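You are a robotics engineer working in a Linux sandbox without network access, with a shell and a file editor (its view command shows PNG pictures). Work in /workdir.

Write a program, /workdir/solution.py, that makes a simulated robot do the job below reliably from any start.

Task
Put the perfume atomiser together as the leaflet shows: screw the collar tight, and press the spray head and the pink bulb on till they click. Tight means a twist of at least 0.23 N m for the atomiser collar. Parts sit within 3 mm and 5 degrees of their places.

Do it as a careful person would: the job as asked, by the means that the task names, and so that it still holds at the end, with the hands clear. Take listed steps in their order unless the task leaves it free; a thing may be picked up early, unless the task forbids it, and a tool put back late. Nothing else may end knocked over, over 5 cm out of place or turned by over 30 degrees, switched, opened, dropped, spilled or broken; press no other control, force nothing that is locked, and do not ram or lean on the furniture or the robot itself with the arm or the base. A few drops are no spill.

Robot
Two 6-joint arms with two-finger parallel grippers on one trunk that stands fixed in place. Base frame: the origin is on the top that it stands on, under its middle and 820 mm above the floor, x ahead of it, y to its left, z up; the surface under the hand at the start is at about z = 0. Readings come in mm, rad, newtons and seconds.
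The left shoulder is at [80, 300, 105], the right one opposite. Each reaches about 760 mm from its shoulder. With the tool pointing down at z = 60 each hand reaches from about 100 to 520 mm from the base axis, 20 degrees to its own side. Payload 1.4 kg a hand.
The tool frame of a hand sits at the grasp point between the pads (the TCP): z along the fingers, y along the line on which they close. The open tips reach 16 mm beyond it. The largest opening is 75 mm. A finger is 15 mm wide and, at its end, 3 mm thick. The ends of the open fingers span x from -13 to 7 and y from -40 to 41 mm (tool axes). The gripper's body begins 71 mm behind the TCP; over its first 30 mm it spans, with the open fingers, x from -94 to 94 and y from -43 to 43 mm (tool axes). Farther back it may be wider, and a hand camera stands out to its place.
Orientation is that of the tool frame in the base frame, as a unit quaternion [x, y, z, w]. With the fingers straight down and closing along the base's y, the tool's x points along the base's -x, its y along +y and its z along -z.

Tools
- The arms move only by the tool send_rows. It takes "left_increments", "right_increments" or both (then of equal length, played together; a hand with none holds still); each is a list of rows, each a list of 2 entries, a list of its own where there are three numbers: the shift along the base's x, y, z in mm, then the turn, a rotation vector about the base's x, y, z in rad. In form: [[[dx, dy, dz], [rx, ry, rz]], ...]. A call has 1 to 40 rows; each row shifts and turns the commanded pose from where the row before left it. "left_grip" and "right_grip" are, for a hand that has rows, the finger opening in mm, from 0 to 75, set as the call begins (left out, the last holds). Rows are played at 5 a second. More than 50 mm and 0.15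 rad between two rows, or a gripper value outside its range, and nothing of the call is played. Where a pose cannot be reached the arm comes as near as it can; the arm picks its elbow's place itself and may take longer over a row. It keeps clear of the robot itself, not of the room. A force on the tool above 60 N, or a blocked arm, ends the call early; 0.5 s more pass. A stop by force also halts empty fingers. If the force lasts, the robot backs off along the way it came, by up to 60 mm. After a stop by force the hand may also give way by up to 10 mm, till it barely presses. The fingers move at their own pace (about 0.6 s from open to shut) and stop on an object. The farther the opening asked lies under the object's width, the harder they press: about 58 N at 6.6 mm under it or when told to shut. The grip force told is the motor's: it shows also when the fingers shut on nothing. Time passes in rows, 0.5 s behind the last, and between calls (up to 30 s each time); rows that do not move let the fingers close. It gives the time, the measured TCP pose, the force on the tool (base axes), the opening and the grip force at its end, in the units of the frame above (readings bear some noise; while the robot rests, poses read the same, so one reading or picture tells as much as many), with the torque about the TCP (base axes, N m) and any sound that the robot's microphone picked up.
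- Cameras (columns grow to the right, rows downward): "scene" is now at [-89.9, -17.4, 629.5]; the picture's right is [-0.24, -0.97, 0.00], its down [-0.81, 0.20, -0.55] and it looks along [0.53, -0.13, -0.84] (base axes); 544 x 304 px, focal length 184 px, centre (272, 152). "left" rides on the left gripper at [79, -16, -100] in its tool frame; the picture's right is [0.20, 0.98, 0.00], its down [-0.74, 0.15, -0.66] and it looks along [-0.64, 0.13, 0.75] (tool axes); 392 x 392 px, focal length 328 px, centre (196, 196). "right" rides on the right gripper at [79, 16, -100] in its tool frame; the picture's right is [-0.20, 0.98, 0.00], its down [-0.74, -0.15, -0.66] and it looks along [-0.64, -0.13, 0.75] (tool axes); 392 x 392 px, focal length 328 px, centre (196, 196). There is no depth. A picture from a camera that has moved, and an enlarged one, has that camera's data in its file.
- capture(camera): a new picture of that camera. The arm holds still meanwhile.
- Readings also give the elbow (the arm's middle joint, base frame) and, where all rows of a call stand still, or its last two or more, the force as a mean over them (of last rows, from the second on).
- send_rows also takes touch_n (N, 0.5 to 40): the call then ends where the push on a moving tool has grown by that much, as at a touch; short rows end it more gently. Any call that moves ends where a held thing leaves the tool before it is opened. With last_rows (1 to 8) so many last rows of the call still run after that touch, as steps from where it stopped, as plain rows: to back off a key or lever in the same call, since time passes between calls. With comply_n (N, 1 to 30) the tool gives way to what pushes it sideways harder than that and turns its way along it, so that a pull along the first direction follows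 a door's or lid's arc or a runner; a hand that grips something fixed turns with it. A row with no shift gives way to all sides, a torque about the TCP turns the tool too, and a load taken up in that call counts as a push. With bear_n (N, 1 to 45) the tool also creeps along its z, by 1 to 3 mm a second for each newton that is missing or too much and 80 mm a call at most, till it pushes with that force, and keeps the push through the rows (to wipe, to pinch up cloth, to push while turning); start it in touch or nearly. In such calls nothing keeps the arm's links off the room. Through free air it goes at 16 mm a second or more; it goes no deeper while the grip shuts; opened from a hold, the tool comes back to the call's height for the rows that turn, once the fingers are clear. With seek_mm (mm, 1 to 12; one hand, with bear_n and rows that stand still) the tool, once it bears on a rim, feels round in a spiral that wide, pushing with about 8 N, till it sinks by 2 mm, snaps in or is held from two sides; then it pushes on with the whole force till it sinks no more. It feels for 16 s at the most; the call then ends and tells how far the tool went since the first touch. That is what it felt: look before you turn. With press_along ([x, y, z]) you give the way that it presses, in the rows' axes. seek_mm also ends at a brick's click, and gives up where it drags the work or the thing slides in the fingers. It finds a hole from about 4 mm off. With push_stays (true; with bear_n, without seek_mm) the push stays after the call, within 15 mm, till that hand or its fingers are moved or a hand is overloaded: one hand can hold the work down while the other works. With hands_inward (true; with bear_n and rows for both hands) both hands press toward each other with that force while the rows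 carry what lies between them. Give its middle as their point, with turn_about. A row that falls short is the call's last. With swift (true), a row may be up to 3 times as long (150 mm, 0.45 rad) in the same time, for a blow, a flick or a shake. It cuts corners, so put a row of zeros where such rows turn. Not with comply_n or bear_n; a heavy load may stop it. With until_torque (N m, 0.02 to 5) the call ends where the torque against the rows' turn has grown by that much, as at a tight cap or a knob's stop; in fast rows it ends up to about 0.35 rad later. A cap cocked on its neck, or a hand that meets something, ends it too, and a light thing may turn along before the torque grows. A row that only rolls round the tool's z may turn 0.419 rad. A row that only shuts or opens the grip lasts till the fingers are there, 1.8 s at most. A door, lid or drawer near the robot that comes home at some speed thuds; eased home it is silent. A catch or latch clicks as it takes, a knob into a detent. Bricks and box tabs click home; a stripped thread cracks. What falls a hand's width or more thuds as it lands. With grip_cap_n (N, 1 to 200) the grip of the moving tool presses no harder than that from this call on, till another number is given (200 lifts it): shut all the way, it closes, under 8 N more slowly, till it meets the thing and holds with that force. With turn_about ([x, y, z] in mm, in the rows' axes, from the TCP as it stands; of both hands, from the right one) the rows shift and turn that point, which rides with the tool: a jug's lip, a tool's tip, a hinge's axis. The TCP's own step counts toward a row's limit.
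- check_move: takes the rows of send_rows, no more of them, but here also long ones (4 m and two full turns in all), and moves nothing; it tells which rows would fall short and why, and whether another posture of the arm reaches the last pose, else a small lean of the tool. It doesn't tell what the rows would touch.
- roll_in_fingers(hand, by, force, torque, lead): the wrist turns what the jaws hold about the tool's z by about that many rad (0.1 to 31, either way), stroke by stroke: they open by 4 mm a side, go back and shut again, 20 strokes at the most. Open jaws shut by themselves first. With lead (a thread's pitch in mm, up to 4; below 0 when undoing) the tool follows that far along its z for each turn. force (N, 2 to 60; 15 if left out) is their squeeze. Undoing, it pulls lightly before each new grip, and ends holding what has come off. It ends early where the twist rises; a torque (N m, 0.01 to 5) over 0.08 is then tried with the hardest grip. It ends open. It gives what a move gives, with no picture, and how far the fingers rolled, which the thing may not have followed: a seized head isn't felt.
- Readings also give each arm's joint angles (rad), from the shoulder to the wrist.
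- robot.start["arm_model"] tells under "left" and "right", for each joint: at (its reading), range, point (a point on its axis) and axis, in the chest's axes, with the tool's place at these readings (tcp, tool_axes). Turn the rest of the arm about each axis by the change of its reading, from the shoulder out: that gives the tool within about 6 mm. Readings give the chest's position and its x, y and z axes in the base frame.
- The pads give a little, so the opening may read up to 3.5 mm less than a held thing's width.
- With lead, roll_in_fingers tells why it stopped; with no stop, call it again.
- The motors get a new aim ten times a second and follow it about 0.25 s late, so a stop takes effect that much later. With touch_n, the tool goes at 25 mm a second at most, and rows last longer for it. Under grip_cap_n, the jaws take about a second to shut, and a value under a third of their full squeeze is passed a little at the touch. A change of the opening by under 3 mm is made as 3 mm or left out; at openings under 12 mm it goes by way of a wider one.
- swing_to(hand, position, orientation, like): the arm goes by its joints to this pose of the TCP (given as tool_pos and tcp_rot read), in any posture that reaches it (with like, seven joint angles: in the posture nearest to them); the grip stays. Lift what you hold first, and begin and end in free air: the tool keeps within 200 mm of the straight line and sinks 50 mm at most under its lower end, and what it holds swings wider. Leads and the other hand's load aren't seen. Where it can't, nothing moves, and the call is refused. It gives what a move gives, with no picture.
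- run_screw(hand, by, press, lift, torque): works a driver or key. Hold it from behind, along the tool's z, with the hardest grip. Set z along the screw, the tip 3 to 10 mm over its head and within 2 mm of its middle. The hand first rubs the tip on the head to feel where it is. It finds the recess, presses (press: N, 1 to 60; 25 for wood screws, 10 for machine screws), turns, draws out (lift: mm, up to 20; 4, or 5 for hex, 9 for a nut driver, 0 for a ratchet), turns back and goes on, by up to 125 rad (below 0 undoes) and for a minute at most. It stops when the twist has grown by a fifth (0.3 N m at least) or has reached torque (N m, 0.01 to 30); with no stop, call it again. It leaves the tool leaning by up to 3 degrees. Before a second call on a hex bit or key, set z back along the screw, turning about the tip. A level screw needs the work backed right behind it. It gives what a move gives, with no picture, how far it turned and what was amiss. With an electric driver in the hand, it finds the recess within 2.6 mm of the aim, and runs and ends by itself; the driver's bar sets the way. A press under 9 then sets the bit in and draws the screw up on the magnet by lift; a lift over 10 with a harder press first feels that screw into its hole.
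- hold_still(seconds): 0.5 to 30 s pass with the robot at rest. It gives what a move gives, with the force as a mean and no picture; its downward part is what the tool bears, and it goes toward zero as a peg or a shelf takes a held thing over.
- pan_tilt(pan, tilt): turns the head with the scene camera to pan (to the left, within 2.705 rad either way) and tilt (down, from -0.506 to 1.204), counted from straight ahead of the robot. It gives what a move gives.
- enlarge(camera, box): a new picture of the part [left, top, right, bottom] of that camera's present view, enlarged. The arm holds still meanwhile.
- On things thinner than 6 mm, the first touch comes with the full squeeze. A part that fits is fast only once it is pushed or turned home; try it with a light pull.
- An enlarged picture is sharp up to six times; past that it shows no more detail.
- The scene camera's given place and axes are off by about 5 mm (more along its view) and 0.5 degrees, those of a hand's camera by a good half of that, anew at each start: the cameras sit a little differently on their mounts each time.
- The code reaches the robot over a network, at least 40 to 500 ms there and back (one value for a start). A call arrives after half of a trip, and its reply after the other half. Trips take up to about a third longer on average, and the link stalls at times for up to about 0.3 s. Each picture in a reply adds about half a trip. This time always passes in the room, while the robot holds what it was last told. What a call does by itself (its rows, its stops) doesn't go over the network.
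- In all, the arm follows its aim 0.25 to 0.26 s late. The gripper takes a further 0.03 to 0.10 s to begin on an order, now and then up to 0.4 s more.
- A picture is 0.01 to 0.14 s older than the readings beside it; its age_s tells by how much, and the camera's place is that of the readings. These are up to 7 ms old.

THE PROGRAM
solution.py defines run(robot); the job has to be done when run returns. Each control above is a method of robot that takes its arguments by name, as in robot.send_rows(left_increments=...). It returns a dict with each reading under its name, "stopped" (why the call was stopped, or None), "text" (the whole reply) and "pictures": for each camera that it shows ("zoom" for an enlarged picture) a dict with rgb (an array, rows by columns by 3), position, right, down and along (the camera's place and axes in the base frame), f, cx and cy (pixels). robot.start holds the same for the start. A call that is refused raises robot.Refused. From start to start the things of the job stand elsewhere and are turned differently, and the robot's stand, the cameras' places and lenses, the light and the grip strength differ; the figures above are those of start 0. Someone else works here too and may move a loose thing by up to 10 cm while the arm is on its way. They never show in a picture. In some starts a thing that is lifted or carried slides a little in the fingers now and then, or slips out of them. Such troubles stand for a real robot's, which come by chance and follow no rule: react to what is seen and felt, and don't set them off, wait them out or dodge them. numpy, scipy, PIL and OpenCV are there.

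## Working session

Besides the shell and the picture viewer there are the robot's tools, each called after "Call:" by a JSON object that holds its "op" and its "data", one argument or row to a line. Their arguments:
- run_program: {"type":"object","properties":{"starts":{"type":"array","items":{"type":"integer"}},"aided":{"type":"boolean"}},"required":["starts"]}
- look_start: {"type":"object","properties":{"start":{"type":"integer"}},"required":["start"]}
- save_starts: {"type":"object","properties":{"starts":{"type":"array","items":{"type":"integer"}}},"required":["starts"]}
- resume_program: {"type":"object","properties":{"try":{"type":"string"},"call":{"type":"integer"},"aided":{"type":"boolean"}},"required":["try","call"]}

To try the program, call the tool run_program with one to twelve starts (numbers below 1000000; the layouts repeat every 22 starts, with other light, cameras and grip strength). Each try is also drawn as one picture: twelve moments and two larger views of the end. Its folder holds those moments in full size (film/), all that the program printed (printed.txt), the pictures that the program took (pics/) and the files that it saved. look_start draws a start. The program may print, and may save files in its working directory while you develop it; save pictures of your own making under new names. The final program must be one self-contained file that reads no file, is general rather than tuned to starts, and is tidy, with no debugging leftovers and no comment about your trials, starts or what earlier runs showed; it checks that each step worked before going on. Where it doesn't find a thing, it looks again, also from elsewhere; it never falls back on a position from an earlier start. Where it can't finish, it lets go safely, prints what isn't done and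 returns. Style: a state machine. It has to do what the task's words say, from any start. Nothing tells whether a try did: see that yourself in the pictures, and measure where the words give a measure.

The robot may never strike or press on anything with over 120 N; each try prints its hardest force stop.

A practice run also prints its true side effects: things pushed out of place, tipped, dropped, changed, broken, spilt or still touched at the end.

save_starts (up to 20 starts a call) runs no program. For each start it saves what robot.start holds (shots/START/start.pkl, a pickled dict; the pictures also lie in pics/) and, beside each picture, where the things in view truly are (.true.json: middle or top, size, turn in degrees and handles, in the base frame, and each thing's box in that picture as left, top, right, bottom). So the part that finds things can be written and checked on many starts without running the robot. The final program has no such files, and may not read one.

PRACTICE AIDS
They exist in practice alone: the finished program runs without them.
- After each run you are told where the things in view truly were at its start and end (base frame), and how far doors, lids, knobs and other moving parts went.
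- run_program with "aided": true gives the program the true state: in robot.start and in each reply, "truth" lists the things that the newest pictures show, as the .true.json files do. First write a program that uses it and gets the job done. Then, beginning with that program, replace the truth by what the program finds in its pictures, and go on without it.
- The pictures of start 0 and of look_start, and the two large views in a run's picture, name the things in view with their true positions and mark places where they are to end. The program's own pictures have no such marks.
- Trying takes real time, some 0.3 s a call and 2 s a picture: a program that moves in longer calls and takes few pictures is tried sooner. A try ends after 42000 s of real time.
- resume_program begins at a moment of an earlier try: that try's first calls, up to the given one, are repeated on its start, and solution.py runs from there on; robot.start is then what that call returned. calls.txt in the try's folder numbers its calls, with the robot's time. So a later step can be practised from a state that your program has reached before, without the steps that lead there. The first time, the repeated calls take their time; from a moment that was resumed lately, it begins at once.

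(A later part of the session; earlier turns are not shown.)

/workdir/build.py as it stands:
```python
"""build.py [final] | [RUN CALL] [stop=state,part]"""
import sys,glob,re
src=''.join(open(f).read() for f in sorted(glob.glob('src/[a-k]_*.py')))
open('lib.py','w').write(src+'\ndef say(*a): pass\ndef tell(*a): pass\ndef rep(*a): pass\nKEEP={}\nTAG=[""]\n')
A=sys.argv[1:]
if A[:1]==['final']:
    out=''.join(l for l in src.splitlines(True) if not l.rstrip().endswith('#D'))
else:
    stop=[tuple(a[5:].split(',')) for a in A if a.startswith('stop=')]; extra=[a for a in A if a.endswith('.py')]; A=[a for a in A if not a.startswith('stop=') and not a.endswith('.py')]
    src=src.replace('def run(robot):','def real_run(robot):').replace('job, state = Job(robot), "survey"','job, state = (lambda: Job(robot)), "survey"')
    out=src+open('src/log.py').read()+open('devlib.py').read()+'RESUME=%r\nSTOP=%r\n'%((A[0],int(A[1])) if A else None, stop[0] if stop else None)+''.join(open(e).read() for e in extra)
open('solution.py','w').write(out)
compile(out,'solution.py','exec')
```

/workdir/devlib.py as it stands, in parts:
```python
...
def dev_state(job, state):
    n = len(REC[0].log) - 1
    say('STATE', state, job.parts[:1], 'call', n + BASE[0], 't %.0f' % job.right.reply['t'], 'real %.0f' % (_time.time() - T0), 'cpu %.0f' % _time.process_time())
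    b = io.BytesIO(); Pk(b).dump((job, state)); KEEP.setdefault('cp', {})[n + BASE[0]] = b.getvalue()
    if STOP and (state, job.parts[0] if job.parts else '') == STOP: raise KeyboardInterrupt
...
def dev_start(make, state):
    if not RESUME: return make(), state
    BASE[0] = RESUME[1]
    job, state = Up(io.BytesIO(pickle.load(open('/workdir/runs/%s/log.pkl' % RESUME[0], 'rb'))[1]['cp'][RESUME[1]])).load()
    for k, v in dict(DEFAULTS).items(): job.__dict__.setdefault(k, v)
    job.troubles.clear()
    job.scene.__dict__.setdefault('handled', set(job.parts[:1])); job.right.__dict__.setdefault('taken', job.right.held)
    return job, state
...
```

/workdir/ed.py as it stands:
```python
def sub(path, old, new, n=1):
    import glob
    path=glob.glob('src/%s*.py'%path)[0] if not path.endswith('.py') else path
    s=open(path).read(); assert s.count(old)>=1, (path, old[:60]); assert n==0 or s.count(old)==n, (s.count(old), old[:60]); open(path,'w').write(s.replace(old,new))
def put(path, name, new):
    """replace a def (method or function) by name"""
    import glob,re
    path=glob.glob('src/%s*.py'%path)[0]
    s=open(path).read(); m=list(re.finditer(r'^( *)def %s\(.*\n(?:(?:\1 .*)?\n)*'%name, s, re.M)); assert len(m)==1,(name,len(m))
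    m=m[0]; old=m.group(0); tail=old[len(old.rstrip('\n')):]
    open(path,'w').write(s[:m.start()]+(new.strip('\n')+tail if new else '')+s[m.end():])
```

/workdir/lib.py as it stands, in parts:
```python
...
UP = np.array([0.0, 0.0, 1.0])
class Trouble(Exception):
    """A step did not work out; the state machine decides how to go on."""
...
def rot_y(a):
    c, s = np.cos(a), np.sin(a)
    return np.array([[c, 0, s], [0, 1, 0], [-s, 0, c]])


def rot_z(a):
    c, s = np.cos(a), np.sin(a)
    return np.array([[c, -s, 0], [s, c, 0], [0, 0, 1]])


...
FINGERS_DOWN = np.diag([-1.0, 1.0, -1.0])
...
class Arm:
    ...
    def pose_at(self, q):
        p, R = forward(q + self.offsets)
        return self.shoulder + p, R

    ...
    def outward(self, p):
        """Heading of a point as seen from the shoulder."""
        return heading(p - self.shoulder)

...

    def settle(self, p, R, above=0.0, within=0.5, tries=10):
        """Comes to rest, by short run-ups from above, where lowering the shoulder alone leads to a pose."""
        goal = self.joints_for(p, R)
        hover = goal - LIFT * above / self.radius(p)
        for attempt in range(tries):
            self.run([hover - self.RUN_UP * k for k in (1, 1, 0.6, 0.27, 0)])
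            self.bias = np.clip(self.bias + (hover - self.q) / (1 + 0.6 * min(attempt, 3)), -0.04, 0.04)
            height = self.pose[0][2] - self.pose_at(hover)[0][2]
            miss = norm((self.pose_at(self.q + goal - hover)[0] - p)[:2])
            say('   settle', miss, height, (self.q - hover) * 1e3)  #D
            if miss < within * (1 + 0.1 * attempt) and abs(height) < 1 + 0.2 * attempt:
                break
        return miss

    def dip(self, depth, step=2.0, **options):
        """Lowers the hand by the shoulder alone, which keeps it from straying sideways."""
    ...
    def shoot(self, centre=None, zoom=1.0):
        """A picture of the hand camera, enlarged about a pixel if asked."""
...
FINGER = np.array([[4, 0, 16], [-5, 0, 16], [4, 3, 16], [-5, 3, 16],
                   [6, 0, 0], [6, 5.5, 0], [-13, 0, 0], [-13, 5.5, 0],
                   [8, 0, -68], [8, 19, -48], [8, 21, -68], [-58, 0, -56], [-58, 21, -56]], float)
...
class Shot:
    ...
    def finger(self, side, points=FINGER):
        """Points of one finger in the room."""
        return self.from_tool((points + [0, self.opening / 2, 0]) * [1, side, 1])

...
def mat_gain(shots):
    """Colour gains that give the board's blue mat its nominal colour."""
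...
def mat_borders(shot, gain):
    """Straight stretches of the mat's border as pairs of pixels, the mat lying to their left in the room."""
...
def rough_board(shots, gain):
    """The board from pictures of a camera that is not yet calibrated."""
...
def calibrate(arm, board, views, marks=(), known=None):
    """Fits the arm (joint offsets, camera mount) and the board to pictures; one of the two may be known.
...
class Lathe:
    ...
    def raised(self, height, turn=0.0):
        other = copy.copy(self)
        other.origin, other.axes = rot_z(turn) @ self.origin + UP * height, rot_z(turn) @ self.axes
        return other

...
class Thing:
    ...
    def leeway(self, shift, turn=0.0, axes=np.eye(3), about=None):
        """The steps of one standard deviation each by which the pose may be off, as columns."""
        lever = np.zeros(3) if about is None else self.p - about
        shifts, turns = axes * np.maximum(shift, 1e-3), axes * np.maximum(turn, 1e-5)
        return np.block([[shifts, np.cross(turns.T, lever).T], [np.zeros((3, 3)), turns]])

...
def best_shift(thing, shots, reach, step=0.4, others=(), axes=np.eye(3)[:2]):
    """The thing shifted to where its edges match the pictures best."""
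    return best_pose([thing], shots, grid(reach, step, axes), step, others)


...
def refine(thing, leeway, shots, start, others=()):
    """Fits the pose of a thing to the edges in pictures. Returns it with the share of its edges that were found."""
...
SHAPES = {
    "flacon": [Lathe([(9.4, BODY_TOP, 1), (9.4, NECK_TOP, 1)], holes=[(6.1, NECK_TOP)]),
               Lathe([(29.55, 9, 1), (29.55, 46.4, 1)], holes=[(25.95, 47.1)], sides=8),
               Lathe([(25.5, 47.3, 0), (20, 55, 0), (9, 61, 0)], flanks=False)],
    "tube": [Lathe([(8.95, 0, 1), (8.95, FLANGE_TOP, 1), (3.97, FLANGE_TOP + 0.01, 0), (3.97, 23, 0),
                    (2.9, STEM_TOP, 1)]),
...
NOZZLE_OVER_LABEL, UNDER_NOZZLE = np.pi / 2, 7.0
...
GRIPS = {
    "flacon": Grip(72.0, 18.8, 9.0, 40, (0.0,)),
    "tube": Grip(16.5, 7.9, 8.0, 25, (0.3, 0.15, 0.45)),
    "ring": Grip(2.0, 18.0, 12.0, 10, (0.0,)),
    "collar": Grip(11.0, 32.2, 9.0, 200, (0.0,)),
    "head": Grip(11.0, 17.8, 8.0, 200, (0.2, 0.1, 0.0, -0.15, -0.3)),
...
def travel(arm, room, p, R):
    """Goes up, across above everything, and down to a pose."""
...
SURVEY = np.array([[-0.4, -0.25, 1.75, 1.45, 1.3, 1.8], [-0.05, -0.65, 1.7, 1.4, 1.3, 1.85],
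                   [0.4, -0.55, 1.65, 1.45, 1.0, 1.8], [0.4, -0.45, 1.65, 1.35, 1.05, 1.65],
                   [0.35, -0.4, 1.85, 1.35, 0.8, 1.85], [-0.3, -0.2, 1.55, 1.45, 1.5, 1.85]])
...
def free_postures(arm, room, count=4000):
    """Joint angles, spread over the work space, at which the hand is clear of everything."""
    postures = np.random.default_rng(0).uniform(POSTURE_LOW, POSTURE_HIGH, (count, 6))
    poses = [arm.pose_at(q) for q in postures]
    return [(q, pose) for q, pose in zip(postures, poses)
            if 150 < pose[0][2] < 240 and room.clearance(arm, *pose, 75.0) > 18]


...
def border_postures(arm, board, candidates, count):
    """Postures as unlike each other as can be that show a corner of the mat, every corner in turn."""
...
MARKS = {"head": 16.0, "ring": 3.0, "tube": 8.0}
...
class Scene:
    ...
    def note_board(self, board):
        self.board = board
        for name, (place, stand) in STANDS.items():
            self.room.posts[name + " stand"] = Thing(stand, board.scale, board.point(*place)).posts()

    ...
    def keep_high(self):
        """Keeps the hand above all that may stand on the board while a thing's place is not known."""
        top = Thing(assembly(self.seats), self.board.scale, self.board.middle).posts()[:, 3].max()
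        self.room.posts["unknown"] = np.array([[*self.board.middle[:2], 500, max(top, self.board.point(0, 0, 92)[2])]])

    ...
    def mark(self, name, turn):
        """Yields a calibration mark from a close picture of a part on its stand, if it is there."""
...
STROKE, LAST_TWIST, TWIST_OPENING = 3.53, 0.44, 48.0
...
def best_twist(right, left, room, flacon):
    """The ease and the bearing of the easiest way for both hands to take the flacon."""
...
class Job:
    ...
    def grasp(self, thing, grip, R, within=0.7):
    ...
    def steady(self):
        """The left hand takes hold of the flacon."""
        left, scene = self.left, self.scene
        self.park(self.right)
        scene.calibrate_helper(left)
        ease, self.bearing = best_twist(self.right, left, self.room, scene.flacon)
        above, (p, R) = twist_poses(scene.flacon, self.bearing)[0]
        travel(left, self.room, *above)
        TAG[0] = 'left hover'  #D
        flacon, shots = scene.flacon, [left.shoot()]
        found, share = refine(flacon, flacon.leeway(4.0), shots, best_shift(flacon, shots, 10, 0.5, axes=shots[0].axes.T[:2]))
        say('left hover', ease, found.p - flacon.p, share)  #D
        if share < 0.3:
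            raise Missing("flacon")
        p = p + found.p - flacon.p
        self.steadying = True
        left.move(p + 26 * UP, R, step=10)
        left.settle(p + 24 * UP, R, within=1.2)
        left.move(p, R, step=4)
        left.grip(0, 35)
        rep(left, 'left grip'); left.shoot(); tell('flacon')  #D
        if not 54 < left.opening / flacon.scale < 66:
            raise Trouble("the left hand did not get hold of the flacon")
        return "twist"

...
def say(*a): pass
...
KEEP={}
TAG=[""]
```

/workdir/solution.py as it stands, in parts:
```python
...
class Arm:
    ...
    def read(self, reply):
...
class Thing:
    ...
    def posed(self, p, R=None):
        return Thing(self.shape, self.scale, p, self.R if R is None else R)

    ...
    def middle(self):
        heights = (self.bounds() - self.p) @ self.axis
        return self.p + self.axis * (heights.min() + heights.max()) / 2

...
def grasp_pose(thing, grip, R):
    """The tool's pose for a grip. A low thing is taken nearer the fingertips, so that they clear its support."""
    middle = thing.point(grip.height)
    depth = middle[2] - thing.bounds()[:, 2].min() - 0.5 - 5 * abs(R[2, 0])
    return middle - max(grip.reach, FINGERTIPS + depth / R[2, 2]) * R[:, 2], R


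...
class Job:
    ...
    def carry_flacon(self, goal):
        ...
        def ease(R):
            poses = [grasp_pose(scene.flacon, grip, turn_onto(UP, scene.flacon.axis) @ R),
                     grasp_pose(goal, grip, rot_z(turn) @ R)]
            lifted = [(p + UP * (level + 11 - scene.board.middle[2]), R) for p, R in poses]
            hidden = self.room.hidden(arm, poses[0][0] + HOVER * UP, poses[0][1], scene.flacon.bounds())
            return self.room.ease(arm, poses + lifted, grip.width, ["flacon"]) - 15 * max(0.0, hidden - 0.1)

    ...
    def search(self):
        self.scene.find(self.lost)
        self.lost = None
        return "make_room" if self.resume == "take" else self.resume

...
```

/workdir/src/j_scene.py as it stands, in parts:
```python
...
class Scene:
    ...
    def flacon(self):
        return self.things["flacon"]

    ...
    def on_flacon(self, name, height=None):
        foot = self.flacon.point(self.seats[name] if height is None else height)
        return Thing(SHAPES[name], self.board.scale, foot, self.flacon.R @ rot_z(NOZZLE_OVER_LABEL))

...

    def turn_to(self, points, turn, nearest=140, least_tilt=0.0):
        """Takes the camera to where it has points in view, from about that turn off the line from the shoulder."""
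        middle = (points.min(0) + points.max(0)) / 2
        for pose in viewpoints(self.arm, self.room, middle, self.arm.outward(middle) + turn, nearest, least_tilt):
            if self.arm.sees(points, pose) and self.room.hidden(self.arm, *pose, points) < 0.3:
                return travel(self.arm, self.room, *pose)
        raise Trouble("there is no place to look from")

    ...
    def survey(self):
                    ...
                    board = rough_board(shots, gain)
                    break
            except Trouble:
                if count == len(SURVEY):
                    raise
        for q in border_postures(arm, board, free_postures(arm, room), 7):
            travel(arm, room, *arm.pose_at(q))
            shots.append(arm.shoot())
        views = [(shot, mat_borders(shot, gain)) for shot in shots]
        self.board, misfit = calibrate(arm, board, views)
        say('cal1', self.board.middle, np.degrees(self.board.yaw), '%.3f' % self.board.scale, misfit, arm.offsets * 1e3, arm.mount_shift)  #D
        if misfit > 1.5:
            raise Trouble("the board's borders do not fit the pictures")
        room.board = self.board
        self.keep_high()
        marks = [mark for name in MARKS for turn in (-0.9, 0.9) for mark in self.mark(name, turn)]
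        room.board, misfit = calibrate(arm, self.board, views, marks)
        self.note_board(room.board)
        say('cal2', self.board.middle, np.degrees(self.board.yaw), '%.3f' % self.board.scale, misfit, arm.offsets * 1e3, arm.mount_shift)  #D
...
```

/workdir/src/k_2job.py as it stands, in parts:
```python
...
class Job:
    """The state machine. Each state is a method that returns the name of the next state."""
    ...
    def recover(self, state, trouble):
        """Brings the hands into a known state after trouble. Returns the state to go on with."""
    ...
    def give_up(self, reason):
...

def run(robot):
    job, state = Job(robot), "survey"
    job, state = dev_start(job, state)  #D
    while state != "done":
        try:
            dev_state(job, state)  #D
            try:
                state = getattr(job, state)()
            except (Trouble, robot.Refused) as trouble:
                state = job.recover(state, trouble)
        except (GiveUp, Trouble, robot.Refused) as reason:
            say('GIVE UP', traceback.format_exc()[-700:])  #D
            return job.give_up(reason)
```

```bash
cd /workdir && sed -n 1520,1705p solution.py
```

```text
def head_ease(arm, room, head, R, flacon):
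    """How freely a hand that takes the head like R clears the nozzle, and can set it over the label."""
    turn = flacon.R @ rot_z(NOZZLE_OVER_LABEL) @ head.R.T
    p, frame = grasp_pose(head.posed(flacon.point(SEATS["head"]), turn @ head.R), GRIPS["head"], turn @ R)
    return min(40 * (0.7 - abs(heading(-head.R[:, 1] @ R))),
               room.ease(arm, [(p, frame), (p + 28 * UP, frame)], GRIPS["head"].width, ["flacon", "hands"]))


def best_grasp(arm, room, name, thing, flacons):
    """The easiest way to take a part: its ease, the tool's frame, and which of the flacon's poses suits it."""
    grip, best = GRIPS[name], (-np.inf, -np.inf, None, None)
    support = "flacon" if norm((thing.p - flacons[0].p)[:2]) < 12 else name + " stand"
    choices = [(abs(turn) + 2 * rank, turn, tilt)
               for rank, tilt in enumerate(grip.tilts) for turn in np.arange(-2.0, 2.05, 0.1)]
    for cost, turn, tilt in sorted(choices):
        if 12 - cost < best[0]:
            break
        p, R = grasp_pose(thing, grip, turn_onto(UP, thing.axis) @ tool_frame(arm.outward(thing.p) + turn, tilt))
        ease = room.ease(arm, [(p, R), (p + lift_for(name) * UP, R)], grip.width, [name, support])
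        flacon = flacons[0]
        cost += 15 * room.hidden(arm, p + HOVER * UP, R, thing.bounds(-1))
        if name == "head" and ease - cost > best[0]:
            eases = [head_ease(arm, room, thing, R, flacon) for flacon in flacons]
            ease, flacon = min(ease, max(eases)), flacons[int(np.argmax(eases))]
        best = max(best, (ease - cost, ease, R, flacon), key=lambda entry: entry[0])
    return best[1:]


def best_regrip(arm, room, name, thing):
    """A grip, and the frame of the tool that is as nearly along a leaning or lying part as can be."""
    grip, choices = GRIPS[name]._replace(height=UNDER_NOZZLE) if name == "head" else GRIPS[name], []
    for yaw in np.arange(0, 2 * np.pi, 0.1):
        for tilt in np.arange(-3.1, 3.1, 0.1):
            R = turn_onto(UP, thing.axis) @ tool_frame(yaw, tilt)
            if R[2, 2] < -0.7 and abs(R[2, 1]) < 0.08:
                on_nozzle = max(0.0, abs(thing.R[:, 1] @ R[:, 1]) - 0.4) if name == "head" else 0.0
                choices.append((abs(tilt) + 2 * abs(R[2, 1]) + 5 * on_nozzle, R))
    for need in (4, 0):
        for _, R in sorted(choices, key=lambda choice: choice[0]):
            p = grasp_pose(thing, grip, R)[0]
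            if (room.hidden(arm, p + HOVER * UP, R, thing.bounds()) < 0.3
                    and room.ease(arm, [(p, R), (p + 12 * UP, R)], grip.width, [name, name + " stand"]) > need):
                return grip, R
    raise Trouble("the %s cannot be reached" % name)


def best_set_down(scene, name):
    """The pose of the tool that sets the held part on a free place, upright if it can, or the tube in its holder."""
    arm, board = scene.arm, scene.board
    places = np.array([at_rest(board, p, 1)[0] for p in board.middle + grid(230, 12)
                       if not -28 < beyond_edge(board, p)[0] < 40 and 215 < arm.radius(p) < 370])
    outside = np.array([max(0, beyond_edge(board, p)[0]) for p in places])
    places = places[np.argsort(2 * outside - np.minimum(70, scene.room.gaps(places)))]
    for tilt in (np.clip(np.arctan2(-arm.held.axis[0], -arm.held.axis[2]), -0.65, 0.7), 0.0):
        for place in [scene.on_stand(name).point(TUBE_END)] if name == "tube" else places:
            for turn in (1.5, -1.5, 1.0, -1.0, 0.5, -0.5, 0.0):
                R = tool_frame(arm.outward(place) + turn, tilt)
                points = arm.held.bounds() @ R.T
                p = place - np.r_[points[:, :2].mean(0), points[:, 2].min()]
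                if name == "tube":
                    p, R = arm.pose_to_bring(TUBE_END, place, R)
                poses = [(p, R), (p + lift_for(name) * UP, R)]
                if scene.room.ease(arm, poses, GRIPS[name].width, ["tube stand"] * (name == "tube")) > 4:
                    return p, R
    raise Trouble("there is no place to set the %s down" % name)


def head_frame(arm, flacon):
    """The frame of the tool that has the held head's nozzle over the label."""
    return flacon.R @ rot_z(NOZZLE_OVER_LABEL) @ arm.held.R.T


def best_entry(arm, room, name, flacon):
    """The ease and the pose of the easiest way to have the held part upright over the flacon."""
    outward = arm.outward(flacon.p)
    frames = [tool_frame(outward + turn) for turn in sorted(np.arange(-2.5, 2.6, 0.5), key=abs)]
    if name == "collar":
        frames = [tool_frame(outward + STROKE / 2)]
    if name == "head":
        frames = [head_frame(arm, flacon)]
    over = flacon.point(TIPS[name] + max(0.0, MOUTHS[name]) + 11)
    ways = [[arm.pose_to_bring(MOUTHS[name], over, R), arm.pose_to_bring(0, flacon.point(SEATS[name]), R)]
            for R in frames]
    return max([(room.ease(arm, way, arm.opening, ["flacon"]), way[0]) for way in ways], key=lambda entry: entry[0])


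def twist_poses(flacon, bearing):
    """Poses for the last twist. Left hand: above, holding. Right hand: standing off, gripping, turned."""
    R = tool_frame(bearing, 1.0)
    holding = flacon.p + 38 * UP - 10 * R[:, 2]
    gripping, turned = [(flacon.point(SEATS["collar"] + 10) - 9 * frame[:, 2], frame)
                        for frame in (tool_frame(bearing + k * LAST_TWIST / 2, -0.62) for k in (1, -1))]
    standing_off = (gripping[0] - 39 * gripping[1][:, 2], gripping[1])
    return [(holding + 60 * UP, R), (holding, R)], [standing_off, gripping, turned]


def best_twist(right, left, room, flacon):
    """The ease and the bearing of the easiest way for both hands to take the flacon."""
    gone, best = ["flacon", "tube", "ring", "collar", "hands"], (-np.inf, -np.inf, None)
    for aside in sorted(np.arange(-0.5, 0.51, 0.05), key=abs):
        if 12 - 8 * abs(aside) < best[0]:
            break
        bearing = right.outward(flacon.p) - 2.0 + aside
        left_poses, right_poses = twist_poses(flacon, bearing)
        ease = min(room.ease(left, left_poses, 62.0, gone), room.ease(right, right_poses, TWIST_OPENING - PLAY, gone))
        best = max(best, (ease - 8 * abs(aside), ease, bearing), key=lambda entry: entry[0])
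    return best[1:]


def facings(arm, flacon, bearing):
    """The flacon turned so that a pair of facets lies along a bearing; label toward the arm first."""
    yaws = sorted(bearing + np.arange(8) * np.pi / 4, key=lambda yaw: -abs(wrap(yaw - arm.outward(flacon.p))))
    return [flacon.posed(flacon.p, rot_z(yaw)) for yaw in yaws]


def room_for(scene, name, p):
    """The room as it is when a part is taken: the parts before it are on the flacon, which stands at p."""
    room, fitted = copy.copy(scene.room), dict(list(SEATS.items())[:list(SEATS).index(name)])
    room.posts = {key: posts for key, posts in room.posts.items() if key not in fitted}
    room.posts["flacon"] = Thing(assembly(fitted), scene.board.scale, p).posts()
    return room


def work_pose(scene, left, p, need, unhindered):
    """The flacon at a place, turned for the last steps; None if the work left is not that easy there."""
    right, flacon = scene.arm, scene.flacon.posed(p, np.eye(3))
    room = room_for(scene, "head", p)
    strokes = [(flacon.point(z), tool_frame(right.outward(p) + turn))
               for z, turn in ((134, STROKE / 2), (102, 0.0), (102, -STROKE / 2))]
    if room.ease(right, strokes, GRIPS["collar"].width, ["flacon", "hands"]) < need:
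        return None
    ease, bearing = best_twist(right, left, room, flacon)
    if ease < need:
        return None
    choices = facings(right, flacon, bearing)
    for name, best in unhindered.items():
        ease, _, chosen = best_grasp(right, room_for(scene, name, p), name, scene.things[name], choices)
        if best > 0 and ease < min(need, best - 1):
            return None
        choices = [chosen] if name == "head" else choices
    return choices[0]


def carry_way(scene, p):
    """The lowest way for the flacon to a place, straight or round one corner: the level of its foot, and the corner."""
    start, board, ways = scene.flacon.p, scene.board, []
    posts = np.vstack([posts for name, posts in scene.room.posts.items() if name != "flacon"])
    for corner in start + sorted(grid(85, 60, rot_z(board.yaw).T[:2]), key=norm):
        if beyond_edge(board, corner)[0] < max(0, beyond_edge(board, start)[0]) + 1:
            way = np.vstack([np.linspace(start, corner, 8), np.linspace(corner, p, 25)])
            beside = cdist(way[:, :2], posts[:, :2]) - posts[:, 2] - 33 * board.scale
            in_the_way = beside.min(0) < np.minimum(8.0, beside[0] - 0.5)
            ways.append((max([board.middle[2], *posts[in_the_way, 3]]) + 9, corner))
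    return min(ways, key=lambda way: way[0])


def best_work_pose(scene, left):
    """Where the flacon should stand: where it is if that will do, else near by with a low straight way there."""
    flacon, board, arm = scene.flacon, scene.board, scene.arm
    out = beyond_edge(board, flacon.p)[0]
    stays = angle_between(flacon.axis, UP) < 0.05 and (out < -20 or out > 33) and 245 < arm.radius(flacon.p) < 375
    spots = []
    for p in [at_rest(board, p, 26)[0] for p in flacon.p + grid(280, 14)]:
        out, radius = beyond_edge(board, p)[0], arm.radius(p)
        if (out < -32 or out > 45) and 258 < radius < 360 and scene.room.gaps(p[None], ["flacon"]) > 47:
            lift = carry_way(scene, p)[0] - board.middle[2]
            if lift < 55:
                spots.append((norm(p - flacon.p) + 150 * (out > 0) + max(0, radius - 330) + 6 * lift, p))
    spots = [p for _, p in sorted(spots, key=lambda spot: spot[0])]
    turned, far_away = facings(arm, flacon.posed((spots + [flacon.p])[0]), 0.0), flacon.p + [1000, 0, 0]
    unhindered = {name: best_grasp(arm, room_for(scene, name, far_away), name, scene.things[name], turned)[0]
                  for name in SEATS if name in scene.things}
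    here = [flacon.p] if stays else []
    for need, places in ((2, here), (9, spots), (5, spots), (0.5, here + spots), (-3, here + spots)):
        for p in places:
            pose = work_pose(scene, left, p, need, unhindered)
            if pose:
                return pose
    raise Trouble("there is no place to work on the flacon")


# --------------------------------------------------------------------- job

TIGHT = 0.45
HARDEST_PRESS = 56.0
```

```bash
cd /workdir && cat > unused.py <<'EOF'
import ast,re,sys
src=open('solution.py').read(); t=ast.parse(src)
words=re.findall(r'[A-Za-z_]\w*',src)
from collections import Counter
c=Counter(words)
for n in ast.walk(t):
    if isinstance(n,(ast.FunctionDef,ast.ClassDef)) and c[n.name]<2: print('unused def',n.name)
    if isinstance(n,ast.FunctionDef):
        loads={x.id for x in ast.walk(n) if isinstance(x,ast.Name) and isinstance(x.ctx,ast.Load)}
        aug={x.target.id for x in ast.walk(n) if isinstance(x,ast.AugAssign) and isinstance(x.target,ast.Name)}
        stores={x.id for x in ast.walk(n) if isinstance(x,ast.Name) and isinstance(x.ctx,ast.Store)}|{a.arg for a in n.args.args}
        u=stores-loads-{'_','self'}
        if u: print('unused local',n.name,u)
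for n in t.body:
    if isinstance(n,ast.Assign):
        for x in ast.walk(n):
            if isinstance(x,ast.Name) and isinstance(x.ctx,ast.Store) and c[x.id]<2: print('unused const',x.id)
al=Counter(x.attr for x in ast.walk(t) if isinstance(x,ast.Attribute) and isinstance(x.ctx,ast.Load))
for x in ast.walk(t):
    if isinstance(x,ast.Attribute) and isinstance(x.ctx,ast.Store) and not al[x.attr]: print('unused attr',x.attr)
# default params never passed
calls={}
for x in ast.walk(t):
    if isinstance(x,ast.Call):
        nm=x.func.attr if isinstance(x.func,ast.Attribute) else getattr(x.func,'id',None)
        calls.setdefault(nm,[]).append(x)
for n in ast.walk(t):
    if isinstance(n,ast.FunctionDef) and n.name!='__init__':
        args=[a.arg for a in n.args.args if a.arg!='self']
        for i,a in enumerate(args):
            if i>=len(args)-len(n.args.defaults):
                used=[len(k.args)>i or any(w.arg==a for w in k.keywords) or any(isinstance(y,ast.Starred) for y in k.args) and len(k.args)+1>i for k in calls.get(n.name,[])]
                if not any(used): print('default never overridden',n.name,a)
                elif all(used): print('default never used',n.name,a)
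        rets=[r for r in ast.walk(n) if isinstance(r,ast.Return) and r.value is not None]
        ex={id(e.value) for e in ast.walk(t) if isinstance(e,ast.Expr)}
        if rets and calls.get(n.name) and all(id(k) in ex for k in calls[n.name]): print('return never used',n.name)
print('long', [(i+1,len(l)) for i,l in enumerate(src.splitlines()) if len(l)>120])
print([l for l in src.splitlines() if re.search(r'\b(say|tell|rep|TAG|KEEP|traceback|truth|open|dev_\w+)\(',l)])
EOF
python3 unused.py; sed -n 779,790p solution.py
```

```text
unused local steady {'ease'}
default never overridden tool_frame lean
default never used best_spin others
default never used viewpoints nearest
default never overridden free_postures count
default never overridden likely_places count
return never used bear
default never used line R
default never used line step
default never used move R
default never used move step
default never used shift step
default never overridden settle tries
return never used settle
return never used dip
default never used shoot_at room
default never used finger points
default never used raised turn
default never used edges others
default never used ease without
default never overridden turn_to nearest
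return never used turn_to
return never used find
return never used carry_flacon
long [(912, 122), (940, 121), (1365, 121), (1474, 121), (1801, 124), (2042, 121), (2075, 126)]
[]

def normals_of(shot, points, directions):
    along = unit(shot.project(points + 0.1 * directions) - shot.project(points))
    return np.stack([-along[..., 1], along[..., 0]], -1)


def edge_score(shot, pixels, normals, sigma):
    """How clearly the picture has an edge across each normal: near 1 if so, near 0 or below if not."""
    xx, xy, yy = np.moveaxis(sample(gradients(shot, sigma), pixels), -1, 0)
    nx, ny = normals[..., 0], normals[..., 1]
    inside = (pixels.min(-1) > 0) & ((shot.size - pixels).min(-1) > 0)
    return ((xx - yy) * (nx * nx - ny * ny) + 4 * xy * nx * ny) * inside
```

```bash
cd /workdir && cat ed.py && for n in 912 940 1365 1474 1801 2042 2075; do sed -n ${n}p solution.py; done; grep -n "#D" src/[a-j]*.py src/k_1plan.py | cut -c1-170; grep -n "finger(" src/*.py
```

```text
def sub(path, old, new, n=1):
    import glob
    path=glob.glob('src/%s*.py'%path)[0] if not path.endswith('.py') else path
    s=open(path).read(); assert s.count(old)>=1, (path, old[:60]); assert n==0 or s.count(old)==n, (s.count(old), old[:60]); open(path,'w').write(s.replace(old,new))
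def put(path, name, new):
    """replace a def (method or function) by name"""
    import glob,re
    path=glob.glob('src/%s*.py'%path)[0]
    s=open(path).read(); m=list(re.finditer(r'^( *)def %s\(.*\n(?:(?:\1 .*)?\n)*'%name, s, re.M)); assert len(m)==1,(name,len(m))
    m=m[0]; old=m.group(0); tail=old[len(old.rstrip('\n')):]
    open(path,'w').write(s[:m.start()]+(new.strip('\n')+tail if new else '')+s[m.end():])
# How a thing is gripped: height and width there, how far down the fingers, squeeze, and tilts of the tool to choose from.
    return SHAPES["flacon"] + [lathe.raised(z, NOZZLE_OVER_LABEL) for name, z in seats.items() for lathe in SHAPES[name]]
        board, misfit = calibrate(self.arm, self.board, [(shot, mat_borders(shot, gain)) for shot in shots], known="arm")
            shifts = np.array([axes[:, 1] * y - UP * z for y in np.arange(-2, 2.1, 0.5) for z in np.arange(-6, 16, 0.5)])
        R = max((tool_frame(yaw + aside, tilt) for tilt in (0, 0.15, 0.3) for aside in (0, 0.7, -0.7, 1.4, -1.4)), key=ease)
        self.grasp(scene.on_flacon("collar"), GRIPS["collar"], tool_frame(arm.outward(scene.flacon.p) + STROKE / 2), 1.0)
        found, share = refine(flacon, flacon.leeway(4.0), shots, best_shift(flacon, shots, 10, 0.5, axes=shots[0].axes.T[:2]))
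src/b_arm.py:114:        if reply.get('heard') or reply['stopped']: say('EVENT', reply.get('heard'), reply['stopped'])  #D
src/b_arm.py:195:            say('   settle', miss, height, (self.q - hover) * 1e3)  #D
src/i_search.py:71:            say('   candidate', thing.middle, thing.axis, score)  #D
src/j_scene.py:90:        TAG[0] = 'survey'  #D
src/j_scene.py:107:        say('cal1', self.board.middle, np.degrees(self.board.yaw), '%.3f' % self.board.scale, misfit, arm.offsets * 1e3, arm.mount_shift)  #D
src/j_scene.py:115:        say('cal2', self.board.middle, np.degrees(self.board.yaw), '%.3f' % self.board.scale, misfit, arm.offsets * 1e3, arm.mount_shift)  #D
src/j_scene.py:120:        TAG[0] = 'mark'  #D
src/j_scene.py:127:        say('   mark', name, share, fitted.p - thing.p)  #D
src/j_scene.py:135:        TAG[0] = 'left'  #D
src/j_scene.py:145:        say('left cal', misfit, arm.offsets * 1e3, arm.shoulder, found.p - self.flacon.p, share)  #D
src/j_scene.py:152:        TAG[0] = 'overview'  #D
src/j_scene.py:164:        say('board again', board.middle - self.board.middle, board.yaw - self.board.yaw, misfit)  #D
src/j_scene.py:186:        TAG[0] = 'inspect ' + name  #D
src/j_scene.py:196:        say('inspect', name, found.p, found.p - thing.p, found.axis, *shares); tell(name)  #D
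src/j_scene.py:214:        TAG[0] = 'see ' + name  #D
src/j_scene.py:227:        say('see', name, found.p, found.p - thing.p, 'yaw %.1f' % np.degrees(heading(found.R[:, 0])), share)  #D
src/j_scene.py:244:            say('LABEL', scores.max()); tell('flacon')  #D
src/j_scene.py:265:        say('seat', name, height - SEATS[name], max(share, free_share))  #D
src/j_scene.py:272:        TAG[0] = 'held ' + name  #D
src/j_scene.py:291:        was = arm.taken  #D
src/j_scene.py:296:            say('slid?', share, better, slid.p - found.p, slid.axis - found.axis)  #D
src/j_scene.py:300:        say('held', name, arm.held.p, arm.held.p - was.p, 'axis', arm.held.axis[:2] * 100, (arm.held.axis - was.axis)[:2] * 100, share)  #D
src/j_scene.py:307:        KEEP['shots'][shot.call]['tag'] = 'dip'  #D
src/j_scene.py:311:        say('   miss', along, aside)  #D
src/c_shot.py:69:    def finger(self, side, points=FINGER):
src/c_shot.py:81:                fill_hull(mask, self.project(self.finger(side, FINGER[:8])))
src/c_shot.py:82:                fill_hull(mask, self.project(self.finger(side, FINGER[4:])))
```

```bash
cd /workdir && ls runs | tail -30 | tr '\n' ' '; cat sy; cat sm; grep -h "cal2" runs/04[0-7]*/say.txt runs/04[0-7]*/*/say.txt 2>/dev/null | cut -c1-90 | tail -45
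```

```text
044_start235 044_start241 045_start235 046_start225 046_start226 046_start242 046_start243 046_start251 046_start252 046_start253 046_start254 046_start255 046_start258 046_start260 046_start261 047_start265 047_start267 047_start269 047_start271 047_start272 047_start274 047_start275 047_start276 047_start280 047_start281 047_start284 047_start285 048_start271 049_start272 050_start271 #!/bin/bash
d=${1:-$(ls -d runs/* | tail -1)}; [ -d "$d" ] || d=runs/$d
grep -v settle $d/say.txt | sed 's/truth //; s/atomiser //; s/cut glass //; s/  */ /g; s/\.0\([],]\)/\1/g; s/\.00 / /g; s/ {}$//' | cut -c1-${W:-220}
#!/usr/bin/env python3
"""sm RUN: compact summary of each start of a run"""
import sys,glob,re
for d in sorted(glob.glob('runs/%s*'%sys.argv[1])):
    out=[];last=None
    for l in open(d+'/say.txt'):
        m=re.match(r'\[(\d+)\] +(.*)',l)
        if not m: continue
        c,t=m.groups(); w=t.split(); o=None
        if w[0]=='ENTRY': o='E%s%.0f'%(w[1][0],float(w[-1]))
        elif w[0]=='seat': o='s%.1f'%float(w[2])+('(%s)'%w[3] if float(w[3])<0.55 else '')
        elif w[0]=='TROUBLE': o='\n  [%s]!%s:%s'%(c,w[1],re.search(r'\([\'"](.*?)[\'"]\)',t).group(1)[:70])
        elif w[0]=='EVENT': o='<%s>'%' '.join(x for x in w[1:] if x!='None')[:50]
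        elif w[0]=='carry': o='[%s]carry%s'%(c,w[w.index('turn')+1])
        elif w[0]=='STATE' and w[1] in('stand_up','push_home','twist','finish'): o='[%s]%s'%(c,w[1])
        elif w[0]=='TWIST':
            if out[-1].startswith('T'): out.pop()
            o='T%s/%s'%(w[1],w[2])
        elif w[0]=='board': o='overview'
        elif w[0]=='held' and float(w[-1])<0.5: o='held(%s)'%w[-1]
        elif w[0]=='see' and float(w[-1])<0.47: o='see(%s)'%w[-1]
        if o: out.append(o)
    print(d[5:],' '.join(out)[:int(sys.argv[2]) if len(sys.argv)>2 else 900])
[30] cal2 [ 253.4  -269.36    1.33] -99.72 0.939 0.45 [ -0.     4.09  -0.15  19.23  92.66 
[32] cal2 [ 333.15 -215.66   -0.41] -81.06 1.039 0.44 [  0.     2.45   1.71 -12.33  32.96 
[32] cal2 [ 301.14 -238.46    5.86] -95.95 0.985 0.42 [ -0.    11.13  -7.57  12.05 -59.28 
[32] cal2 [ 349.52 -110.61    6.87] -75.50 1.070 0.59 [  0.     2.32  -2.55 -26.59 -28.44 
[32] cal2 [ 300.89 -153.46   -0.6 ] -96.98 0.941 0.58 [  0.     7.49 -12.31   6.39 -30.59 
[32] cal2 [334.43 -36.01  -5.82] -75.01 0.970 0.51 [  0.    19.21  -4.32 -19.38 -20.27 -56
[32] cal2 [325.19 -23.    -1.88] -80.21 1.016 0.47 [  0.    12.3  -11.49  12.07 -21.53  81
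[32] cal2 [ 328.26 -168.24   10.39] -75.74 1.022 0.64 [ -0.    -3.16 -17.05 136.23 -21.43 
[32] cal2 [ 320.16 -119.98    0.39] -74.67 0.933 0.61 [-0.    7.96 -6.05 26.46 -0.32  9.73
[32] cal2 [ 296.   -113.28    2.85] -83.60 0.976 0.37 [ -0.    -4.41  -3.01  47.2    5.36 
[32] cal2 [ 302.35 -140.13    1.51] -98.98 0.969 0.55 [  0.     7.39 -11.75 -26.16  11.19 
[32] cal2 [ 300.87 -153.43   -2.01] -96.94 0.941 0.54 [  0.     8.18  -7.86   1.95 -31.02 
[32] cal2 [333.73 -35.85  -4.94] -74.99 0.968 0.53 [  0.    16.56  -4.16 -17.68 -22.07 -57
[32] cal2 [ 262.25 -304.66    8.53] -96.37 1.048 0.42 [ -0.    -7.03   1.9  -47.48  -0.22 
[32] cal2 [ 325.26 -204.35   -2.04] -89.75 1.004 0.40 [ -0.    12.85 -16.53 -70.64 -45.59 
[32] cal2 [277.21 -57.94   4.87] -80.85 1.026 0.62 [  0.    12.7   -6.78  -1.42 -20.35  32
[32] cal2 [ 326.45 -152.2     6.57] -80.21 0.945 0.50 [ -0.     7.31 -22.28  43.46 -35.64 
[32] cal2 [298.48 -84.35  -1.01] -86.26 0.987 0.33 [ -0.     2.71 -15.41  -2.28  28.77  17
[32] cal2 [ 254.85 -160.32    3.73] -103.21 1.038 0.46 [  0.    -8.34  -8.11  13.35  24.91
[32] cal2 [297.2  -99.72  -3.66] -88.14 1.007 0.35 [  0.    13.74 -10.87  -6.16 -25.98  -0
[32] cal2 [ 242.98 -337.19    5.6 ] -100.05 0.997 0.54 [  0.     3.16  -9.93  82.91 -11.29
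[32] cal2 [ 304.03 -220.28    0.88] -83.35 0.997 0.60 [  0.     9.76 -11.15   9.     0.95 
[32] cal2 [294.44 -52.23  10.58] -80.51 1.025 0.51 [  0.    12.1  -21.51  64.33 -39.33 -67
[32] cal2 [ 325.1  -204.28   -0.6 ] -89.79 1.001 0.45 [ -0.     6.49 -13.63 -69.9  -45.16 
[32] cal2 [ 301.18 -238.17    5.58] -95.98 0.987 0.49 [  0.     9.84  -2.26   7.02 -58.71 
[32] cal2 [ 300.71 -153.68   -1.52] -97.00 0.943 0.66 [  0.     3.79  -7.46   2.53 -30.48 
[32] cal2 [325.51 -23.1   -2.9 ] -80.18 1.019 0.43 [  0.     8.78   0.95   0.66 -20.47  89
[32] cal2 [ 328.24 -167.73   11.17] -75.89 1.022 0.45 [ -0.     0.59 -21.37 138.96 -21.37 
[32] cal2 [ 326.37 -152.32    6.63] -80.13 0.946 0.55 [  0.     7.56 -21.39  41.71 -35.21 
[32] cal2 [298.31 -84.39  -2.57] -86.38 0.989 0.39 [  0.     4.37 -14.11  -4.64  30.56  18
[32] cal2 [ 255.5  -160.17    3.83] -103.38 1.041 0.34 [  0.    -1.41 -20.28  21.12  26.56
[32] cal2 [ 243.24 -337.29    6.88] -100.16 0.999 0.58 [  0.     3.94 -16.79  87.35 -10.14
[30] cal2 [ 251.98 -269.52    3.22] -99.75 0.939 0.24 [  0.    -6.33  -1.19  25.07  92.81 
[32] cal2 [ 301.98 -215.8     0.15] -96.21 0.959 0.42 [  0.    -0.25  -2.36  -0.22  -0.16 
[32] cal2 [ 302.72 -140.06    1.5 ] -99.14 0.968 0.52 [ -0.     5.96 -14.94 -22.    12.76 
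```

```bash
cd /workdir && cat > e9.py <<'EOF'
from ed import *
put('a_','tool_frame','''
def tool_frame(yaw, tilt=0.0):
    """Fingers down with the camera looking along yaw, the tips swung ahead by tilt."""
    return rot_z(yaw) @ rot_y(-tilt) @ FINGERS_DOWN
''')
sub('f_',"# How a thing is gripped: height and width there, how far down the fingers, squeeze, and tilts of the tool to choose from.",
    "# How a thing is gripped: height and width there, how far down the fingers, squeeze, and the tool's possible tilts.")
sub('f_','''    return SHAPES["flacon"] + [lathe.raised(z, NOZZLE_OVER_LABEL) for name, z in seats.items() for lathe in SHAPES[name]]
''','''    parts = [lathe.raised(z, NOZZLE_OVER_LABEL) for name, z in seats.items() for lathe in SHAPES[name]]
    return SHAPES["flacon"] + parts
''')
sub('j_','''        board, misfit = calibrate(self.arm, self.board, [(shot, mat_borders(shot, gain)) for shot in shots], known="arm")
''','''        views = [(shot, mat_borders(shot, gain)) for shot in shots]
        board, misfit = calibrate(self.arm, self.board, views, known="arm")
''')
sub('j_','''            shifts = np.array([axes[:, 1] * y - UP * z for y in np.arange(-2, 2.1, 0.5) for z in np.arange(-6, 16, 0.5)])
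''','''            shifts = np.array([axes[:, 1] * y - UP * z
                               for y in np.arange(-2, 2.1, 0.5) for z in np.arange(-6, 16, 0.5)])
''')
sub('k_2','''        R = max((tool_frame(yaw + aside, tilt) for tilt in (0, 0.15, 0.3) for aside in (0, 0.7, -0.7, 1.4, -1.4)), key=ease)
''','''        frames = [tool_frame(yaw + aside, tilt) for tilt in (0, 0.15, 0.3) for aside in (0, 0.7, -0.7, 1.4, -1.4)]
        R = max(frames, key=ease)
''')
sub('k_2','''        self.grasp(scene.on_flacon("collar"), GRIPS["collar"], tool_frame(arm.outward(scene.flacon.p) + STROKE / 2), 1.0)
''','''        R = tool_frame(arm.outward(scene.flacon.p) + STROKE / 2)
        self.grasp(scene.on_flacon("collar"), GRIPS["collar"], R, within=1.0)
''')
sub('k_2','''        found, share = refine(flacon, flacon.leeway(4.0), shots, best_shift(flacon, shots, 10, 0.5, axes=shots[0].axes.T[:2]))
        say('left hover', ease, found.p''','''        start = best_shift(flacon, shots, 10, 0.5, axes=shots[0].axes.T[:2])
        found, share = refine(flacon, flacon.leeway(4.0), shots, start)
        say('left hover', found.p''')
sub('k_2',"ease, self.bearing = best_twist(self.right, left, self.room, scene.flacon)","self.bearing = best_twist(self.right, left, self.room, scene.flacon)[1]")
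sub('c_',"def finger(self, side, points=FINGER):","def finger(self, side, points):")
sub('b_',"def settle(self, p, R, above=0.0, within=0.5, tries=10):","def settle(self, p, R, above=0.0, within=0.5):")
sub('b_',"for attempt in range(tries):","for attempt in range(10):")
sub('b_','''                break
        return miss
''','''                break
''')
sub('j_',"def turn_to(self, points, turn, nearest=140, least_tilt=0.0):","def turn_to(self, points, turn, least_tilt=0.0):")
sub('j_',"self.arm.outward(middle) + turn, nearest, least_tilt):","self.arm.outward(middle) + turn, least_tilt=least_tilt):")
EOF
python3 e9.py; sed -n 86,120p src/j_scene.py
```

```text
    def survey(self):
        """Finds the board, and calibrates the arm on its borders and on the parts on its stands."""
        arm, room, shots = self.arm, self.room, []
        TAG[0] = 'survey'  #D
        for count, q in enumerate(SURVEY, 1):
            travel(arm, room, *arm.pose_at(q))
            shots.append(arm.shoot())
            try:
                if count >= 3:
                    gain = mat_gain(shots)
                    board = rough_board(shots, gain)
                    break
            except Trouble:
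                if count == len(SURVEY):
                    raise
        for q in border_postures(arm, board, free_postures(arm, room), 7):
            travel(arm, room, *arm.pose_at(q))
            shots.append(arm.shoot())
        views = [(shot, mat_borders(shot, gain)) for shot in shots]
        self.board, misfit = calibrate(arm, board, views)
        say('cal1', self.board.middle, np.degrees(self.board.yaw), '%.3f' % self.board.scale, misfit, arm.offsets * 1e3, arm.mount_shift)  #D
        if misfit > 1.5:
            raise Trouble("the board's borders do not fit the pictures")
        room.board = self.board
        self.keep_high()
        marks = [mark for name in MARKS for turn in (-0.9, 0.9) for mark in self.mark(name, turn)]
        room.board, misfit = calibrate(arm, self.board, views, marks)
        self.note_board(room.board)
        say('cal2', self.board.middle, np.degrees(self.board.yaw), '%.3f' % self.board.scale, misfit, arm.offsets * 1e3, arm.mount_shift)  #D
        return shots

    def mark(self, name, turn):
        """Yields a calibration mark from a close picture of a part on its stand, if it is there."""
        TAG[0] = 'mark'  #D
```

```bash
cd /workdir && cat > e9.py <<'EOF'
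from ed import *
put('j_','survey','''
    def survey(self):
        """Finds the board, and calibrates the arm on its borders and on the parts on its stands."""
        arm, room, shots = self.arm, self.room, []
        TAG[0] = 'survey'  #D
        for count, q in enumerate(SURVEY, 1):
            travel(arm, room, *arm.pose_at(q))
            shots.append(arm.shoot())
            try:
                if count >= 3:
                    gain = mat_gain(shots)
                    board = rough_board(shots, gain)
                    break
            except Trouble:
                if count == len(SURVEY):
                    raise
        for q in border_postures(arm, board, free_postures(arm, room), 7):
            travel(arm, room, *arm.pose_at(q))
            shots.append(arm.shoot())
        views = [(shot, mat_borders(shot, gain)) for shot in shots]
        self.fit_board(board, views)
        self.keep_high()
        marks = [mark for name in MARKS for turn in (-0.9, 0.9) for mark in self.mark(name, turn)]
        self.fit_board(self.board, views, marks)
        return shots

    def fit_board(self, board, views, marks=()):
        board, misfit = calibrate(self.arm, board, views, marks)
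        say('cal%d' % (1 + bool(marks)), board.middle, np.degrees(board.yaw), '%.3f' % board.scale, misfit, self.arm.offsets * 1e3, self.arm.mount_shift)  #D
        if misfit > 1.5:
            raise Trouble("the board's borders do not fit the pictures")
        self.room.board = board
        self.note_board(board)
''')
put('k_2','run','''
def run(robot):
    job, state = Job(robot), "survey"
    job, state = dev_start(job, state)  #D
    try:
        while state != "done":
            dev_state(job, state)  #D
            try:
                state = getattr(job, state)()
            except (Trouble, robot.Refused) as trouble:
                state = job.recover(state, trouble)
    except Exception as reason:
        say('GIVE UP', traceback.format_exc()[-700:])  #D
        job.give_up(reason)
''')
EOF
python3 e9.py; cat devlib.py | head -80; tail -22 src/k_2job.py
```

```text
def rep(a, what):
    say(what, 'tcp', a.pose[0], 'off', a.pose[0] - a.aimed_pose[0], 'F', a.force, 'T', a.torque, 'open', a.opening)
def tell(*names):
    for e in REC[0].log[::-1][:3]:
        if e[2].get('truth'):
            T = {t['name']: t for t in e[2]['truth']}
            say('   truth', *['%s %s y%d t%d z%s;' % (n, [int(x) for x in t['centre'][:2]], t['yaw'], t['tilt'], [int(x) for x in t['foot_top_z']]) for n in dict.fromkeys(names) for k, t in T.items() if k == TRUE[n]])
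            return
TRUE = dict(flacon='cut glass flacon', tube='dip tube', ring='sealing ring', collar='atomiser collar', head='spray head', bulb='atomiser bulb', board='atomiser parts board')
class Pk(pickle.Pickler):
    def persistent_id(s, o):
        if o is REC[0]: return 'robot'
        if isinstance(o, type) and globals().get(o.__name__) is o and o.__name__ in ('Job', 'Arm', 'Room', 'Board', 'Thing', 'Lathe', 'Scene', 'Grip'): return o.__name__
        if isinstance(o, dict) and 'pictures' in o: return 'reply'
class Up(pickle.Unpickler):
    def persistent_load(s, n): return REC[0] if n == 'robot' else REC[0].start if n == 'reply' else globals()[n]
import io, time as _time
T0 = _time.time()
def dev_state(job, state):
    n = len(REC[0].log) - 1
    say('STATE', state, job.parts[:1], 'call', n + BASE[0], 't %.0f' % job.right.reply['t'], 'real %.0f' % (_time.time() - T0), 'cpu %.0f' % _time.process_time())
    b = io.BytesIO(); Pk(b).dump((job, state)); KEEP.setdefault('cp', {})[n + BASE[0]] = b.getvalue()
    if STOP and (state, job.parts[0] if job.parts else '') == STOP: raise KeyboardInterrupt
BASE = [0]
def dev_start(make, state):
    if not RESUME: return make(), state
    BASE[0] = RESUME[1]
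    job, state = Up(io.BytesIO(pickle.load(open('/workdir/runs/%s/log.pkl' % RESUME[0], 'rb'))[1]['cp'][RESUME[1]])).load()
    for k, v in dict(DEFAULTS).items(): job.__dict__.setdefault(k, v)
    job.troubles.clear()
    job.scene.__dict__.setdefault('handled', set(job.parts[:1])); job.right.__dict__.setdefault('taken', job.right.held)
    return job, state
DEFAULTS = {}
def dev(robot): real_run(robot)
    def give_up(self, reason):
        print("Not finished: %s. Still to be fitted: %s." % (reason, ", ".join(self.parts) or "nothing"))
        with suppress(Trouble, self.right.robot.Refused):
            self.clear_hands()
            if self.carrying:
                self.set_down()
            self.park(self.right)


def run(robot):
    job, state = Job(robot), "survey"
    job, state = dev_start(job, state)  #D
    try:
        while state != "done":
            dev_state(job, state)  #D
            try:
                state = getattr(job, state)()
            except (Trouble, robot.Refused) as trouble:
                state = job.recover(state, trouble)
    except Exception as reason:
        say('GIVE UP', traceback.format_exc()[-700:])  #D
        job.give_up(reason)
```

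```bash
cd /workdir && cat > e9.py <<'EOF'
from ed import *
sub('k_2','''            lifted = [(p + UP * (level + 11 - scene.board.middle[2]), R) for p, R in poses]
''','''            midway = grasp_pose(goal.posed(corner), grip, rot_z(turn / 2) @ R)
            lifted = [(p + UP * (level + 11 - scene.board.middle[2]), R) for p, R in poses + [midway]]
''')
EOF
python3 e9.py; python3 build.py final && python3 unused.py | grep -v "default never used" ; wc solution.py; md5sum solution.py; cp solution.py old/final_A.py
```

```text
default never overridden free_postures count
default never overridden likely_places count
return never used bear
return never used dip
return never used turn_to
return never used find
return never used carry_flacon
long []
[]
  2188  12930 104996 solution.py
5a7f6b6e143d323d4cdb137e0a6461b9  solution.py
```

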